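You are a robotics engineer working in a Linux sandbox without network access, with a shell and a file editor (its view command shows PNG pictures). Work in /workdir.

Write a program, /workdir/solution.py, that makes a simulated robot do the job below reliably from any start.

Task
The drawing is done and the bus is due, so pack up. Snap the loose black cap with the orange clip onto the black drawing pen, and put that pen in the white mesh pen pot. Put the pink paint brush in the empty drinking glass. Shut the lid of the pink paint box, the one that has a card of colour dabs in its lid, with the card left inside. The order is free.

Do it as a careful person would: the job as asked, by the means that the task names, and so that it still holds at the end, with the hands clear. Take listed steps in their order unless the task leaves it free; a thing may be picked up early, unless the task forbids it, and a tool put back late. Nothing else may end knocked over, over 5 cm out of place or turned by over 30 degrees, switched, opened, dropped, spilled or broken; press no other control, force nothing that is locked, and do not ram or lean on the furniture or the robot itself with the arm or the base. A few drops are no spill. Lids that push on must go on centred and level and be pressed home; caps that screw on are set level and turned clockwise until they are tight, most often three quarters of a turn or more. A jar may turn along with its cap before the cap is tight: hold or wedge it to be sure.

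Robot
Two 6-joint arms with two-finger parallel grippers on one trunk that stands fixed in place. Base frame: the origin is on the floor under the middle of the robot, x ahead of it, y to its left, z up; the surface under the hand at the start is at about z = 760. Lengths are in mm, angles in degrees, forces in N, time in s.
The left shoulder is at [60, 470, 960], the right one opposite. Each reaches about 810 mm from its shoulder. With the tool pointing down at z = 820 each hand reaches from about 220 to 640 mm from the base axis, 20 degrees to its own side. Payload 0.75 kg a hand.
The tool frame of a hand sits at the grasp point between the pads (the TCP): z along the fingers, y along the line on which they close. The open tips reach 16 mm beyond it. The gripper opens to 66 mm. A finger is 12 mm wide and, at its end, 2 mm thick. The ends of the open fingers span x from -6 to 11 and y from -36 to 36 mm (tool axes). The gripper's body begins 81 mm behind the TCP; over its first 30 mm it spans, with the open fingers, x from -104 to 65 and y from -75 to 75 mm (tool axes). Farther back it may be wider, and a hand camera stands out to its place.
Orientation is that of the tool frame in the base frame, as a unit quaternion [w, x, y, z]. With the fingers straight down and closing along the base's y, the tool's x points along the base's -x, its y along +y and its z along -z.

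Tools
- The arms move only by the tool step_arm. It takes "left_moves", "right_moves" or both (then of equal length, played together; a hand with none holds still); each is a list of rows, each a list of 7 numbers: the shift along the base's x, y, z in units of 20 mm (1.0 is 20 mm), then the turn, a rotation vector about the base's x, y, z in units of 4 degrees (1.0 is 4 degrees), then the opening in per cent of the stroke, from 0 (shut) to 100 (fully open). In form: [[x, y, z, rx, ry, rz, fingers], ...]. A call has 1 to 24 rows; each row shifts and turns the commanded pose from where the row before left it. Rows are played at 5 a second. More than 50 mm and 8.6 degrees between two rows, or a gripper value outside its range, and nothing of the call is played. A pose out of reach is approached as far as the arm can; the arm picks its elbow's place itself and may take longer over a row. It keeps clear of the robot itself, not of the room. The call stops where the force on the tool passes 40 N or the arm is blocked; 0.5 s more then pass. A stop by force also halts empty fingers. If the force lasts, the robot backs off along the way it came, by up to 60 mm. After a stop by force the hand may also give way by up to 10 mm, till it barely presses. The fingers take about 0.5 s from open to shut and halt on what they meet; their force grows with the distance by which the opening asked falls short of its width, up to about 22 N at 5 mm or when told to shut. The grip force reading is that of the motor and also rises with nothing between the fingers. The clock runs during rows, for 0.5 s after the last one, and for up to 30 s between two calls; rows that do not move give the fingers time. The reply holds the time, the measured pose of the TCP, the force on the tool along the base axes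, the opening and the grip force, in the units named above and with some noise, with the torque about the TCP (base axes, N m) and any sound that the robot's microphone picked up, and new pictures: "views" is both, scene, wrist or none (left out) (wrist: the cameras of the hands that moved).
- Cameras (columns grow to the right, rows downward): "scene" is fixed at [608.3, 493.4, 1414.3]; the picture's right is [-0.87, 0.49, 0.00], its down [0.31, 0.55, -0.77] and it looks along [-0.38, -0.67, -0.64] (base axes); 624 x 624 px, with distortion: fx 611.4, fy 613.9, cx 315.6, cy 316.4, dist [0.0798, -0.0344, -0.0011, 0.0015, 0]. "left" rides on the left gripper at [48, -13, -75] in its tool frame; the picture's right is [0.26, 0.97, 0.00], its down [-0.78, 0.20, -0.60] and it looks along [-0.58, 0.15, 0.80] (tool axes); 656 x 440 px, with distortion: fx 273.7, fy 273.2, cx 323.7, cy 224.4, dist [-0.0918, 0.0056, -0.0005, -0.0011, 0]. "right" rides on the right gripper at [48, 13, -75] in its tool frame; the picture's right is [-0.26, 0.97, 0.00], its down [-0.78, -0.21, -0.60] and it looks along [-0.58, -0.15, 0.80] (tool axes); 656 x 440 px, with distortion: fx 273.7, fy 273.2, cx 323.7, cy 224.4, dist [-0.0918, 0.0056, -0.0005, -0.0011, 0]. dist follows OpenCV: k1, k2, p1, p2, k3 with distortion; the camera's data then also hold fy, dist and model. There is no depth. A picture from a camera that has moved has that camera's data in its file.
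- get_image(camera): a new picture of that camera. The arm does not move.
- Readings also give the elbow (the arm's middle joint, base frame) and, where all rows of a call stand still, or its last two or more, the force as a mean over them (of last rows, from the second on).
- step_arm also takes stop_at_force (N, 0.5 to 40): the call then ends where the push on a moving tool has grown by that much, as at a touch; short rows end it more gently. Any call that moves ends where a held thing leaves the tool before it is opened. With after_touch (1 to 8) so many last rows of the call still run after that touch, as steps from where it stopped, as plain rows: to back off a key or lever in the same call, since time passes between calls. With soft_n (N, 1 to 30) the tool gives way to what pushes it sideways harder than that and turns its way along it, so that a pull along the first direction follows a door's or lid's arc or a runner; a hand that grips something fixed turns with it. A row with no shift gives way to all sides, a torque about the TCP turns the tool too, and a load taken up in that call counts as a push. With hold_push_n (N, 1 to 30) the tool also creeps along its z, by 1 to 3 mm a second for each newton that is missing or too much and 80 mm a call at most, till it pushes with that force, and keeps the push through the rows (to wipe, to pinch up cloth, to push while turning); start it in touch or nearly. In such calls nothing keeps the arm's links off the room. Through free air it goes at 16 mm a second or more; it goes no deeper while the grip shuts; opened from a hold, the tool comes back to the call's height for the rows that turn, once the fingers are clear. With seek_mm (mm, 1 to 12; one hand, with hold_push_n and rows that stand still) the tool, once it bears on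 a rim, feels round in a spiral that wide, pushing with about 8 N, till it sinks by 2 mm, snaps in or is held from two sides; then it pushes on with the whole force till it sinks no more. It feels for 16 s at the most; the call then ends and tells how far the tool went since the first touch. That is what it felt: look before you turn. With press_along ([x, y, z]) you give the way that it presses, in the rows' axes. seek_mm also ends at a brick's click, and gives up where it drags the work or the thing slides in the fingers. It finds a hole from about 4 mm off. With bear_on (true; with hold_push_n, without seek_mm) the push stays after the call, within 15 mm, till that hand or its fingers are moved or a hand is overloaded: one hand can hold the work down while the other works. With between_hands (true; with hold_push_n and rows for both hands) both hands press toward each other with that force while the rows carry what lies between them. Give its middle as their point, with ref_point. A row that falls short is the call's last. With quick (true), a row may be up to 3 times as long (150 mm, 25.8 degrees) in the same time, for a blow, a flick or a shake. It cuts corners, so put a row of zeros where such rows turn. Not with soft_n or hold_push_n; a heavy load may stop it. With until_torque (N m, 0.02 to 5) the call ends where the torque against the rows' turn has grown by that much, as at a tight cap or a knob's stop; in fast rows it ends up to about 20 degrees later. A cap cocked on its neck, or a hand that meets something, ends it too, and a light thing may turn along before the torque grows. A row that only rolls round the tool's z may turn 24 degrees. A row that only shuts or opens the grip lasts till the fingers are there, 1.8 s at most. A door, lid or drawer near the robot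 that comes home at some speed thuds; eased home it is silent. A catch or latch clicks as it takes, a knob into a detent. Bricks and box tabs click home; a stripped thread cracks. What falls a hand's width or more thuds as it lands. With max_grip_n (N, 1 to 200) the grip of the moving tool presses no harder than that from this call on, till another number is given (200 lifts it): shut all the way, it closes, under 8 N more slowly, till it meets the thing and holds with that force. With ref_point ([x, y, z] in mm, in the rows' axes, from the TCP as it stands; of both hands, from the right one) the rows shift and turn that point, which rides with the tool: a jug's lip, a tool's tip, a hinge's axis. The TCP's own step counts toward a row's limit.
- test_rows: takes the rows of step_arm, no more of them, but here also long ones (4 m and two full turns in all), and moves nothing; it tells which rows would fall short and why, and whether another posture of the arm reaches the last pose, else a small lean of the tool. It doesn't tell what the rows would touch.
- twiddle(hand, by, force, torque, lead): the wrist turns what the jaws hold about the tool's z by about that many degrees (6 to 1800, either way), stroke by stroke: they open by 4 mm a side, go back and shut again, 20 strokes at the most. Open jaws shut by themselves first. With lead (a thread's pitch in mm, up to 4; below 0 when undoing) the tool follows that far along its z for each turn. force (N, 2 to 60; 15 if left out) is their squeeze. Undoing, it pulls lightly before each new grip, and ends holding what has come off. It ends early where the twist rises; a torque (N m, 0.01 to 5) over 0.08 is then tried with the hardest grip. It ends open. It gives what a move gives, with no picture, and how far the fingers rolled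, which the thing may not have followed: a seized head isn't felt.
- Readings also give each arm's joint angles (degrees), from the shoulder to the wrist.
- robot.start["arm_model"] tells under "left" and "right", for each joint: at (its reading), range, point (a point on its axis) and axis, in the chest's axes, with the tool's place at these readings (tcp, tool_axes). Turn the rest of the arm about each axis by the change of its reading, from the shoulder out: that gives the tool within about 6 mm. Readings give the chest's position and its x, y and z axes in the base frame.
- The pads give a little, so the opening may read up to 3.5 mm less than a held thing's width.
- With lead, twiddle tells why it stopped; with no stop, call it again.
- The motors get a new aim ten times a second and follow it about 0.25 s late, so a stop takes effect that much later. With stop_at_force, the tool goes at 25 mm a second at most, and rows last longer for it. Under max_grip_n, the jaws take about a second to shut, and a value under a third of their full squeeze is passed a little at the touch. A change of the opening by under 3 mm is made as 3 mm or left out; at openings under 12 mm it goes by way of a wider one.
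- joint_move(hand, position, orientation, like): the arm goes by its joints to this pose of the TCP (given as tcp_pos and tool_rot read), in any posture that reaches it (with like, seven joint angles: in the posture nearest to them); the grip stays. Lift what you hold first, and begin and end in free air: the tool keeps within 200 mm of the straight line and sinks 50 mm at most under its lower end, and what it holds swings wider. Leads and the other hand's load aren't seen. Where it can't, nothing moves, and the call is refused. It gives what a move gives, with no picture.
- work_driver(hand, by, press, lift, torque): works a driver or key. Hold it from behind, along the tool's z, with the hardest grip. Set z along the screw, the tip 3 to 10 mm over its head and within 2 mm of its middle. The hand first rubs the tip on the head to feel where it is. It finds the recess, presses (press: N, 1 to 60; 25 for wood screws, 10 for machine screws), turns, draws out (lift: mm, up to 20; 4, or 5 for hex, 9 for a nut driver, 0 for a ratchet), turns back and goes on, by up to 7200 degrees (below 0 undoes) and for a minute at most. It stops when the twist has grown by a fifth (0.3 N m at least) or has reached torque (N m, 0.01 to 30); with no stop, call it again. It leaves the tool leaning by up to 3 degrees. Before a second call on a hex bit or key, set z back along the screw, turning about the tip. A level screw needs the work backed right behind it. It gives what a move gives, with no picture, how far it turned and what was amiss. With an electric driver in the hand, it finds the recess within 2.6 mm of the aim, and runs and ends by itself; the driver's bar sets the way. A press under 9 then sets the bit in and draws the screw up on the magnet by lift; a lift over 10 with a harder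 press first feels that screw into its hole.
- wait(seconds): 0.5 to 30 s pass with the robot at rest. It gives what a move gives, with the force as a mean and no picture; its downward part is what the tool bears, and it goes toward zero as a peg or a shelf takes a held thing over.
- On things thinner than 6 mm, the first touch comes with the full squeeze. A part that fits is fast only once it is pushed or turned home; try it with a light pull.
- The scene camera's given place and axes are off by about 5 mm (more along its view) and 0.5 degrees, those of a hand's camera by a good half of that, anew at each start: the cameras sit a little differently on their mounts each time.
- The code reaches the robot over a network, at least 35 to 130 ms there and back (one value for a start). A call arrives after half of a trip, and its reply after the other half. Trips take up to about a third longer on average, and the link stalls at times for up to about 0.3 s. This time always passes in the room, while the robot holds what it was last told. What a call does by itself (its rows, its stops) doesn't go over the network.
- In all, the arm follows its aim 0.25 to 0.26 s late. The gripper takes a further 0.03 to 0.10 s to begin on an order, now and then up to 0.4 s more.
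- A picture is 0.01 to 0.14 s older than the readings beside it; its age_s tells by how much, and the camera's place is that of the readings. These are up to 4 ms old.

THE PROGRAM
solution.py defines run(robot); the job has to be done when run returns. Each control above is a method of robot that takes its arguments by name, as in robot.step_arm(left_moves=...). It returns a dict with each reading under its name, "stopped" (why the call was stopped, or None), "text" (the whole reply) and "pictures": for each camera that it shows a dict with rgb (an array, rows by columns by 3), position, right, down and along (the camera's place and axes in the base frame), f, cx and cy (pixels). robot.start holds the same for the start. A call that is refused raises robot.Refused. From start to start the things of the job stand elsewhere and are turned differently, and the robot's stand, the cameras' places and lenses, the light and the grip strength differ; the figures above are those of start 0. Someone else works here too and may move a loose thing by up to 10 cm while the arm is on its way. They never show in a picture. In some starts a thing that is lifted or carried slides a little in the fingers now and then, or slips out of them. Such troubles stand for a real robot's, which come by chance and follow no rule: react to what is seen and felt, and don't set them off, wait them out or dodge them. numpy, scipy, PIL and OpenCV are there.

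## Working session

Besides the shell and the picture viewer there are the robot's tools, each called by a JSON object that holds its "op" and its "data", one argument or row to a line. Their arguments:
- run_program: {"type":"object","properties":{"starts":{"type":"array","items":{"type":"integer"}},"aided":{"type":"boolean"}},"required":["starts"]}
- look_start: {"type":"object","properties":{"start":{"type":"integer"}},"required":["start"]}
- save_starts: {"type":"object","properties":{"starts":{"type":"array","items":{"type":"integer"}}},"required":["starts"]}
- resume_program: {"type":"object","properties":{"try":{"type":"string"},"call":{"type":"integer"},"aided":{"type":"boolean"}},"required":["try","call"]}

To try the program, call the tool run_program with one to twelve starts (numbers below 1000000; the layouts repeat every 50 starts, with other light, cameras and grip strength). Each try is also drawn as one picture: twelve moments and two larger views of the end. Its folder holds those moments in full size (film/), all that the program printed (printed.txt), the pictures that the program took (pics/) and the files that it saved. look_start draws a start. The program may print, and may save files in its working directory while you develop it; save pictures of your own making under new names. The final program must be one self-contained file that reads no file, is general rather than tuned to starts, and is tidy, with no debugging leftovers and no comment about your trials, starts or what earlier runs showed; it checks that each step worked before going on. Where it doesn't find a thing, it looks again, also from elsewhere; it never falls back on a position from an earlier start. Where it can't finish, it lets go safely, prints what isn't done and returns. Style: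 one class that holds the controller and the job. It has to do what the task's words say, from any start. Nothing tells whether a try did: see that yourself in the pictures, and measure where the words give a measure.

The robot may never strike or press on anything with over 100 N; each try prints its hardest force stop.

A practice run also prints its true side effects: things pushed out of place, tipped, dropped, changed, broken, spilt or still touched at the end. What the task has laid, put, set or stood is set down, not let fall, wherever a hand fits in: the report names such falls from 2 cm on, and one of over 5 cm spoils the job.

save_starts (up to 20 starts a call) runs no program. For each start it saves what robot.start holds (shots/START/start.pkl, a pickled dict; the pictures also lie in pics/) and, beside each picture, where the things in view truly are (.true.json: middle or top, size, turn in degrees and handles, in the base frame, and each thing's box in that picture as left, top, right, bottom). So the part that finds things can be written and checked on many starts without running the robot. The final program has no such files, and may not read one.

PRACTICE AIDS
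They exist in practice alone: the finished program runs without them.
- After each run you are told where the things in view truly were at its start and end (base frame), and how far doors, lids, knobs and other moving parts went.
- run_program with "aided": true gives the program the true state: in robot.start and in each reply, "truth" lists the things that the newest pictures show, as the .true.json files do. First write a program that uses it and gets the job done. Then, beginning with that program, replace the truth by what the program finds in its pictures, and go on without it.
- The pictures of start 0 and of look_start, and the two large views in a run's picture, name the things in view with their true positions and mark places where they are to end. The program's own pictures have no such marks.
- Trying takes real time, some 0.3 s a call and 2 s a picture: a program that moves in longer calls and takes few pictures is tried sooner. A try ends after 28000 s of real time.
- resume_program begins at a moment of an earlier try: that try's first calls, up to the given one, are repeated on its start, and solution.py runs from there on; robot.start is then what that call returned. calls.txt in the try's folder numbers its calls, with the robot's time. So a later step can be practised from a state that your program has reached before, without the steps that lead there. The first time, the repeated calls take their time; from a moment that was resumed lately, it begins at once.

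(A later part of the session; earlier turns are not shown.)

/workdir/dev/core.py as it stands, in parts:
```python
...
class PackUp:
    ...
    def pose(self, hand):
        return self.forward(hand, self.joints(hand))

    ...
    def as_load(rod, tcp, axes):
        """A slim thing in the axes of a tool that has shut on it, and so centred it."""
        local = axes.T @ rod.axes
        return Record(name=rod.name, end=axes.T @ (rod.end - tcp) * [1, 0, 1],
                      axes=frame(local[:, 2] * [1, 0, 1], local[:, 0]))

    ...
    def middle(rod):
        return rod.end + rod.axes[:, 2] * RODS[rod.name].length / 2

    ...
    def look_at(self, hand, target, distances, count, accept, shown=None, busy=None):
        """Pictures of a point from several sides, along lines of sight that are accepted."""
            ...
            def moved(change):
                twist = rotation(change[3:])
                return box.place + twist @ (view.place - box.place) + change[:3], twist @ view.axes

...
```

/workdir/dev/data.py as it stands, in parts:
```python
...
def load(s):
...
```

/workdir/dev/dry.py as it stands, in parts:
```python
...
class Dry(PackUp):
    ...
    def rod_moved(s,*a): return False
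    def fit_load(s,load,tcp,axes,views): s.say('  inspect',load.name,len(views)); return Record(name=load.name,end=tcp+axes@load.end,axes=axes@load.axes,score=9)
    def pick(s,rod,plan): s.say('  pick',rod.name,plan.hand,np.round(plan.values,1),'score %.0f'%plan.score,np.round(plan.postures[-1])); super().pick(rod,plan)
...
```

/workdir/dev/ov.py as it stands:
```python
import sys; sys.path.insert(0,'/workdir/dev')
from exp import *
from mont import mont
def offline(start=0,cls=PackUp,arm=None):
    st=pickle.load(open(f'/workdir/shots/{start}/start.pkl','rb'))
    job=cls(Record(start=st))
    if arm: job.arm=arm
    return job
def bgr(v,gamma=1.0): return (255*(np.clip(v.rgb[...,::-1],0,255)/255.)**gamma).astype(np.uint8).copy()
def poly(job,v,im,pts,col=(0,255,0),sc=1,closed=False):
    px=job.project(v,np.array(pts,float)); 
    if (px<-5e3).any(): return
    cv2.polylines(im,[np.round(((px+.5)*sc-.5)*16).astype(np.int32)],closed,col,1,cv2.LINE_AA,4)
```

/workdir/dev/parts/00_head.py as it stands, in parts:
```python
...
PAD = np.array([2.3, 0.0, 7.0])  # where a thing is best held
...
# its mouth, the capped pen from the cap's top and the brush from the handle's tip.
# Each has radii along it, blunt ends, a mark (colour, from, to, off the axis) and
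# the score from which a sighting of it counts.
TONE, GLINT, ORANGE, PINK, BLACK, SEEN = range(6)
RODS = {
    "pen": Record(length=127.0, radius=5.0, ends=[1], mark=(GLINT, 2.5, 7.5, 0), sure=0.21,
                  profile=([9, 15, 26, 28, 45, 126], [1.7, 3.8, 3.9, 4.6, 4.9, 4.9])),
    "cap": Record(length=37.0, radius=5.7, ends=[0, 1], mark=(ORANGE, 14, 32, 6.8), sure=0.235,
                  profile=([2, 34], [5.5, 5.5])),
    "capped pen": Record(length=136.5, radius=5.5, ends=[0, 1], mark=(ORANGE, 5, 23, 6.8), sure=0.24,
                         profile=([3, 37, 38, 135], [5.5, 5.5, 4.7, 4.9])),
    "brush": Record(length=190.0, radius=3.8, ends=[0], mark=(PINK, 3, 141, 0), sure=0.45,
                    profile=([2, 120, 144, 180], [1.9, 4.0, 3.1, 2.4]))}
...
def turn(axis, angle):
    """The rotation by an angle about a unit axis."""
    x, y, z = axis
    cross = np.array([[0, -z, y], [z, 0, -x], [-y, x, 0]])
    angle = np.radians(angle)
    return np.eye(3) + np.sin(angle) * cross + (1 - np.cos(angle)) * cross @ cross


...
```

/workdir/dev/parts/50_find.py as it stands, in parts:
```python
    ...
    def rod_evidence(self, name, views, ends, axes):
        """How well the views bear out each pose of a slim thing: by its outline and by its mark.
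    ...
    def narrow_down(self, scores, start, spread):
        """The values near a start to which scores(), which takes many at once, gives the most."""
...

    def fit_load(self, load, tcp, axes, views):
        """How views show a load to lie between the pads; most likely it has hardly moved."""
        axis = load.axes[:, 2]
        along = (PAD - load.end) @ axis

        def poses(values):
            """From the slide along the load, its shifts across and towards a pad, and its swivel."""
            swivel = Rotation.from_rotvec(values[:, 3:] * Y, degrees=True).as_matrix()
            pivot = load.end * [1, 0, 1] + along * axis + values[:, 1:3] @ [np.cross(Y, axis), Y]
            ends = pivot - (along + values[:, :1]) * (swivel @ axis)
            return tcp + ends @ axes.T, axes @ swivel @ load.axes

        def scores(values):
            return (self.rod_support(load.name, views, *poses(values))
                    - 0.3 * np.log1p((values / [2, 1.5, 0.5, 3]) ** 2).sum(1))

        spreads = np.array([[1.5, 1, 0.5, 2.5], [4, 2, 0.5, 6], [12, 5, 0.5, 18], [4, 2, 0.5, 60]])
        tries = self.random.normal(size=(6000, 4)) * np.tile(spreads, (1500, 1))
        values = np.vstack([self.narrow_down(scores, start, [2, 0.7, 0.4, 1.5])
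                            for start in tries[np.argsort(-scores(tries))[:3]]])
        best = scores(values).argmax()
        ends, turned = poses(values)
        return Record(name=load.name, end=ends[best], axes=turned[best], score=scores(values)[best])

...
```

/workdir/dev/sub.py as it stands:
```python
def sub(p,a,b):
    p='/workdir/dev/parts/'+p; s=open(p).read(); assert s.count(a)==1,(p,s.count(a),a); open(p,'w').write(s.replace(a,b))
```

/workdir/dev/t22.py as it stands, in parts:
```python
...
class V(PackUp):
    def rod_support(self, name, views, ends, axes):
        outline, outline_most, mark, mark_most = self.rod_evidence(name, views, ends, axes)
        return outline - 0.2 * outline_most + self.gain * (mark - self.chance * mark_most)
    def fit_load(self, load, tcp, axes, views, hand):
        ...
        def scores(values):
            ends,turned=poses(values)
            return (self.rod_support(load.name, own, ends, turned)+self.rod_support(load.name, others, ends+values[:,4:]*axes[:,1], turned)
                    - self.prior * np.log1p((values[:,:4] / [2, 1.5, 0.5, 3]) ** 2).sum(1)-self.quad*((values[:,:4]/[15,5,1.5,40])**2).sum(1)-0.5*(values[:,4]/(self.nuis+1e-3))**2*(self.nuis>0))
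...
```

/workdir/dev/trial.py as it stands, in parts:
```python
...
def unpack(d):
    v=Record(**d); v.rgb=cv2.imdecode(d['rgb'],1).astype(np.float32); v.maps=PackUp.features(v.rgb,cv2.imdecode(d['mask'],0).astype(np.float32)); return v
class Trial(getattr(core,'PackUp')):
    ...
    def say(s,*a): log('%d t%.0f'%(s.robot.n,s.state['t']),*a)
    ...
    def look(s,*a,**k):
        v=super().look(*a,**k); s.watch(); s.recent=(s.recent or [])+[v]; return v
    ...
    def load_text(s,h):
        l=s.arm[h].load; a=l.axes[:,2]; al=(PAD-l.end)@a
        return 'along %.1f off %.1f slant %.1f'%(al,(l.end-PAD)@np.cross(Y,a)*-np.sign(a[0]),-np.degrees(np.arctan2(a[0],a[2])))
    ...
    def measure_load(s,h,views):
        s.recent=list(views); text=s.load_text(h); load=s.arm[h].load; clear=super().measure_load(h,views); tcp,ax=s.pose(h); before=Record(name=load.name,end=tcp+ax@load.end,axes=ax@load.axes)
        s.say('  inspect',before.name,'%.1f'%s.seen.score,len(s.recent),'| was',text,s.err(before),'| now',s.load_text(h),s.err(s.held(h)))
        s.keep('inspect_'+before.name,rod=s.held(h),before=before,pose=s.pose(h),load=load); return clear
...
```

```bash
cd /workdir/dev && export OMP_NUM_THREADS=1 && python3 - <<'E'
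s=open('t22.py').read()
s=s.replace('def rod_support(self, name, views, ends, axes):','def rod_support(self, name, views, ends, axes, gain):').replace('self.gain * (mark','gain * (mark')
s=s.replace('self.rod_support(load.name, own, ends, turned)','self.rod_support(load.name, own, ends, turned,5)').replace('axes[:,1], turned)','axes[:,1], turned,self.gain)')
open('t22.py','w').write(s)
E
timeout 250 python3 t22.py brush "[(30,.2,3,.3,.5),(40,.2,3,.3,.5),(40,.2,3,.3,.2),(60,.2,3,.3,.5)]" 2;  timeout 100 python3 t22.py cappedpen "[(5,.2,3,.3,.5),(10,.2,3,.3,.5)]" 2; timeout 220 python3 t22.py pen "[(5,.1,0,.3,0),(5,.2,3,.3,.5),(10,.2,3,.3,.2)]" 3
```

```text
(30, 0.2, 3, 0.3, 0.5) 25
   [0, 0, 0] mid [3 4 6 7 7] level [ 4  8 14 16 25] z [1 3 4 6 9] score 4.2 14.2 bad [14.4 10. ]
   [15, 2, 20] mid [ 4 12 19 20 22] level [ 2  2 24 31 40] z [ 2 12 13 15 24] score 0.9 11.1 bad [21.6  0.9  2.7]
   [-8, 0, -12] mid [ 7  9 10 11 12] level [ 2  3  4  7 13] z [ 6 10 10 11 12] score 2.4 13.7 bad []
(40, 0.2, 3, 0.3, 0.5) 25
   [0, 0, 0] mid [3 4 6 6 7] level [ 4  7 14 16 25] z [2 3 4 6 8] score 4.5 17.7 bad [17.7 12.1]
   [15, 2, 20] mid [ 3  6 17 19 20] level [ 2  3 11 15 23] z [ 2  7 13 13 14] score 1.2 14.6 bad [27.1]
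   [-8, 0, -12] mid [ 6  9 10 11 12] level [ 2  3  4  6 14] z [ 7  9 11 11 12] score 2.8 15.8 bad []
(40, 0.2, 3, 0.3, 0.2) 25
   [0, 0, 0] mid [3 4 7 7 8] level [ 4  8 14 16 25] z [1 3 4 6 8] score 4.5 17.7 bad [17.7 12.2]
   [15, 2, 20] mid [ 3  7 13 17 19] level [ 1  2 13 14 23] z [ 0  4 11 12 13] score 1.5 14.8 bad [27.2]
   [-8, 0, -12] mid [ 6  9 10 11 12] level [ 2  3  4  7 13] z [ 3  9 10 10 12] score 2.8 15.8 bad []
(60, 0.2, 3, 0.3, 0.5) 25
   [0, 0, 0] mid [3 4 6 7 7] level [ 5  7 14 16 25] z [2 3 4 6 8] score 5.2 24.4 bad [24.2 16.3]
   [15, 2, 20] mid [ 3  6 13 17 20] level [ 1  2  4  6 15] z [ 1  2 12 13 13] score 2.1 21.2 bad []
   [-8, 0, -12] mid [ 5  8 10 11 12] level [ 1  3  4  7 14] z [ 1  8 11 11 11] score 3.5 22.1 bad []
(5, 0.2, 3, 0.3, 0.5) 25
   [0, 0, 0] mid [2 5 5 6 7] level [ 2  4  9 13 14] z [1 1 4 4 4] score 3.1 8.1 bad []
   [15, 2, 20] mid [ 5 10 13 14 15] level [ 2  2  5  7 10] z [ 3  9 14 14 17] score 0.5 5.3 bad []
   [-8, 0, -12] mid [ 5  8 10 12 14] level [1 2 4 4 8] z [ 1  6  9  9 10] score 1.4 6.4 bad []
(10, 0.2, 3, 0.3, 0.5) 25
   [0, 0, 0] mid [3 4 5 6 7] level [ 2  4  8 13 15] z [1 1 2 3 5] score 3.8 9.3 bad [4.2]
   [15, 2, 20] mid [ 4  8 13 14 15] level [ 1  4  6  8 10] z [ 3  8 10 14 17] score 1.4 7.0 bad []
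   [-8, 0, -12] mid [ 5  6  9 10 14] level [1 2 3 3 4] z [1 5 9 9 9] score 1.3 8.0 bad []
(5, 0.1, 0, 0.3, 0) 38
   [0, 0, 0] mid [3 3 4 6 6] level [ 3  6 12 21 31] z [1 1 5 7 8] score 2.7 7.9 bad [9.  7.4]
   [15, 2, 20] mid [ 3  5 14 16 19] level [ 0  4 34 35 62] z [ 1  2  8 10 32] score 2.0 6.4 bad [5.1 3.4 5. ]
   [-8, 0, -12] mid [ 3  5  8  8 14] level [ 0  3  9 13 16] z [ 0  3  6  7 18] score 2.8 6.4 bad [3.5]
(5, 0.2, 3, 0.3, 0.5) 38
   [0, 0, 0] mid [2 3 4 4 6] level [ 3  5 12 20 31] z [1 2 7 8 8] score 1.6 6.9 bad [7.  7.1]
   [15, 2, 20] mid [ 3  4 16 16 16] level [ 2  4 29 30 64] z [ 1  2  9 12 31] score -0.2 4.8 bad [-0.2  4.   3.4  2.8  0.6]
   [-8, 0, -12] mid [ 3  5  8 10 14] level [ 1  3 12 13 15] z [ 1  3  8  8 18] score 1.1 5.4 bad []
(10, 0.2, 3, 0.3, 0.2) 38
   [0, 0, 0] mid [ 2  3  4 11 14] level [ 3  6 19 20 29] z [ 1  2  8  8 10] score 1.5 6.7 bad [2.3 8.8 2.9 7.8]
   [15, 2, 20] mid [ 4  8 16 17 17] level [ 2 11 35 39 64] z [ 1  6 16 18 31] score -1.5 4.4 bad [-0.9  4.4  0.5 -0.1  0.6 -1.5]
   [-8, 0, -12] mid [ 3  4 10 11 14] level [ 0  2 14 15 47] z [ 1  2  8 10 22] score -0.1 5.5 bad [0.5 3.2]
```

```bash
cd /workdir/dev && export OMP_NUM_THREADS=1 && python3 - <<'E'
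from sub import sub
s=open('parts/50_find.py').read()
a=s.index('    def fit_load(self')
new='''    def fit_load(self, hand, views):
        """How views show a hand's load to lie between the pads; most likely it has hardly moved."""
        load, (tcp, axes) = self.arm[hand].load, self.pose(hand)
        axis = load.axes[:, 2]
        along = (PAD - load.end) @ axis

        def poses(values):
            """From the slide along the load, its shifts across and towards a pad, and its swivel."""
            swivel = Rotation.from_rotvec(values[:, 3:4] * Y, degrees=True).as_matrix()
            pivot = load.end * [1, 0, 1] + along * axis + values[:, 1:3] @ [np.cross(Y, axis), Y]
            ends = pivot - (along + values[:, :1]) * (swivel @ axis)
            return tcp + ends @ axes.T, axes @ swivel @ load.axes

        def scores(values):
            """The last value is the other hand's error of calibration, towards a pad."""
            ends, turned = poses(values)
            change, error = values[:, :4], values[:, 4:]
            total = -0.3 * (np.log1p((change / [2, 1.5, 0.5, 3]) ** 2) + (change / [15, 5, 1.5, 40]) ** 2).sum(1)
            for view in views:
                other = view.camera != hand
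                outline, outline_most, mark, mark_most = self.rod_evidence(
                    load.name, [view], ends + other * error * axes[:, 1], turned)
                total += outline - 0.2 * outline_most
                total += (RODS[load.name].telling if other else 5) * (mark - 0.15 * mark_most)
            return total - 0.5 * (error[:, 0] / 3) ** 2

        spreads = np.array([[1.5, 1, 0.5, 2.5, 3], [4, 2, 0.5, 6, 3], [12, 5, 0.5, 18, 3], [4, 2, 0.5, 60, 3]])
        tries = self.random.normal(size=(6000, 5)) * np.tile(spreads, (1500, 1))
        values = np.vstack([self.narrow_down(scores, start, [2, 0.7, 0.4, 1.5, 1])
                            for start in tries[np.argsort(-scores(tries))[:3]]])
        best = scores(values).argmax()
        ends, turned = poses(values)
        return Record(name=load.name, end=ends[best], axes=turned[best], score=scores(values)[best])

    def measure_load(self, hand, views):
        """Notes how a load lies between the pads, as views show it; tells whether they do so clearly.

        The hand's own camera looks too nearly along the pads to tell by itself.
        """
        if all(view.camera == hand for view in views):
            return False
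        seen = self.fit_load(hand, views)
        if seen.score > 0:
            self.arm[hand].load = self.as_load(seen, *self.pose(hand))
        return seen.score > 3

    def inspect(self, hand, target):
        """Measures a load with its hand's camera and with the other one, aimed at a point."""
        closing = self.pose(hand)[1][:, 1]
        views = [self.look(hand, hand)]
        for *distances, squareness in ((130, 210, 0.65), (130, 300, 0.4), (250, 450, 0.3)):
            views += self.look_at(self.other(hand), target, distances, 2, shown=hand,
                                  accept=lambda sight: sight[2] < -0.25 and abs(sight @ closing) > squareness)
            if self.measure_load(hand, views) or len(views) > 4:
                break

'''
open('parts/50_find.py','w').write(s[:a]+new)
sub('00_head.py','''# Each has radii along it, blunt ends, a mark (colour, from, to, off the axis) and
# the score from which a sighting of it counts.''','''# Each has radii along it, blunt ends, a mark (colour, from, to, off the axis), how
# telling that mark is, and the score from which a sighting of it counts.''')
sub('00_head.py','mark=(GLINT, 2.5, 7.5, 0), sure','mark=(GLINT, 2.5, 7.5, 0), telling=5, sure')
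sub('00_head.py','mark=(ORANGE, 14, 32, 6.8), sure','mark=(ORANGE, 14, 32, 6.8), telling=5, sure')
sub('00_head.py','mark=(ORANGE, 5, 23, 6.8), sure','mark=(ORANGE, 5, 23, 6.8), telling=5, sure')
sub('00_head.py','mark=(PINK, 3, 141, 0), sure','mark=(PINK, 3, 141, 0), telling=60, sure')
s=open('dry.py').read()
s=s.replace("def fit_load(s,load,tcp,axes,views): s.say(","def fit_load(s,h,views): load,(tcp,axes)=s.arm[h].load,s.pose(h); s.say(")
open('dry.py','w').write(s)
s=open('trial.py').read()
s=s.replace("s.recent=list(views); text=s.load_text(h);","s.recent=list(views); s.seen=Record(score=-9); text=s.load_text(h);")
open('trial.py','w').write(s)
E
tail -c 200 parts_v8/50_find.py | cat -A | tail -4; ./build.sh; cat > t23.py <<'E'
from ov import *
from trial import unpack
import glob
ERR=[[0,0,0],[15,2,20],[-8,0,-12]]
def go(f):
    job=offline(0)
    d=pickle.load(open(f,'rb')); vs=[unpack(w) for w in d['views']]; l=d['load']; tcp,ax=d['pose']; out=[]
    hand=min(vs,key=lambda v:np.linalg.norm(v.place-tcp)).camera; job.pose=lambda h:(tcp,ax)
    first=(PAD-l.end)@l.axes[:,2]>RODS[l.name].length/2
    foot=lambda r:r.end+(0 if first or l.name=='pen' else RODS[l.name].length)*r.axes[:,2]
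    mid=lambda r:r.end+r.axes[:,2]*73 if r.name=='capped pen' else job.middle(r)
    t=d['truth'][l.name][0]
    for how in ERR:
        a=l.axes[:,2]; R=turn(Y,how[2]); job.arm[hand].load=Record(name=l.name,axes=R@l.axes,end=PAD+R@(l.end-PAD+how[0]*a+how[1]*np.cross(Y,a)))
        r=job.fit_load(hand,vs)
        if not any(how): r0=r
        e=foot(r)-foot(r0 if any(how) else d['before']); out.append((np.linalg.norm(e[:2]),abs(e[2]),r.score,np.linalg.norm(mid(r)-t)))
    return out
from multiprocessing import Pool
q=lambda x:np.r_[np.percentile(x,[50,75]),np.sort(x)[-3:]].round().astype(int)
for n,k in (('brush',2),('cappedpen',2),('cappedpen',3),('pen',3)):
    fs=[f for f in sorted(glob.glob('../runs/03[238]_*/v*_inspect_%s.pkl'%n)) if len(pickle.load(open(f,'rb'))['views'])==k]
    r=np.array(Pool(2).map(go,fs)); print(n,k,len(fs))
    for i,how in enumerate(ERR): print('  ',how,'mid',q(r[:,i,3]),'level',q(r[:,i,0]),'z',q(r[:,i,1]),'score',np.sort(r[:,i,2])[:3].round(1),np.median(r[:,i,2]).round(1),'bad',r[:,i,2][r[:,i,0]>15].round(1),flush=True)
E
timeout 500 python3 t23.py
```

```text
                                  accept=lambda sight: sight[2] < -0.25 and abs(sight @ closing) > squareness)$
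            if self.measure_load(hand, views):$
                break$
$
brush 2 25
   [0, 0, 0] mid [3 4 7 7 7] level [ 5  7 14 16 25] z [2 3 4 6 8] score [ 5.7  9.5 10.8] 26.1 bad [25.5 17.6]
   [15, 2, 20] mid [ 3  6 13 17 20] level [ 1  2  3  7 14] z [ 0  3 12 13 13] score [3.  6.5 7.5] 22.8 bad []
   [-8, 0, -12] mid [ 5  8 10 12 12] level [ 1  3  4  7 14] z [ 1  8 11 11 11] score [4.1 8.  9.4] 24.0 bad []
cappedpen 2 25
   [0, 0, 0] mid [2 5 6 6 7] level [ 2  4  9 13 14] z [1 1 3 4 4] score [3.4 3.8 4. ] 8.5 bad []
   [15, 2, 20] mid [ 4  8 11 13 14] level [1 2 4 4 7] z [ 2  8 14 14 16] score [0.8 1.6 2.8] 6.0 bad []
   [-8, 0, -12] mid [ 5  8 10 12 14] level [1 2 4 4 8] z [ 1  6  9  9 10] score [1.5 2.1 2.4] 6.7 bad []
cappedpen 3 15
   [0, 0, 0] mid [2 3 4 4 5] level [2 2 3 4 5] z [1 1 2 4 9] score [ 9.4 11.3 13.9] 15.7 bad []
   [15, 2, 20] mid [13 16 17 19 22] level [13 18 19 19 21] z [ 3  7  8  9 11] score [ 4.2  8.5 10.1] 13.1 bad [18.8 11.2  4.2 12.6 14.7 13.1]
   [-8, 0, -12] mid [3 5 6 7 7] level [0 3 6 7 8] z [0 1 2 3 6] score [ 6.1  9.6 11.9] 15.0 bad []
pen 3 38
   [0, 0, 0] mid [2 3 4 4 6] level [ 2  4 12 13 19] z [1 2 6 8 8] score [2.2 3.5 3.8] 7.4 bad [8.5]
   [15, 2, 20] mid [ 3  4 16 16 16] level [ 0  1  6  9 31] z [ 1  2  9 13 24] score [0.3 1.6 2.6] 5.9 bad [4.6]
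   [-8, 0, -12] mid [ 3  5 10 10 14] level [ 0  1  5  8 15] z [ 1  3  7  7 13] score [1.5 2.2 2.4] 6.0 bad []
```

```bash
cd /workdir; ls dev; cat solution.py; cat /tmp/faults.json; wc -l dev/core.py
```

```text
__pycache__
b2.py
bench.py
build.sh
cal2.py
cal3.py
cal4.py
cal5.py
cal_004_start0.pkl
cal_004_start4.pkl
capx.py
core.py
crop.py
data.py
dry.py
exp.py
faulty.py
fit.py
fr.py
fr2.py
harness_faulty.py
lg.sh
mont.py
ov.py
parts
parts_ctx4_backup
parts_v7
parts_v8
pnp.py
show.py
sub.py
t1.py
t10.py
t11.py
t12.py
t13.py
t14.py
t15.py
t16.py
t17.py
t18.py
t19.py
t2.py
t20.py
t21.py
t22.py
t23.py
t3.py
t4.py
t5.py
t6.py
t7.py
t8.py
t9.py
trial.py
truth.py
xb.py
import sys; sys.path.insert(0,'/workdir/dev')
from faulty import run
[]1914 dev/core.py
```

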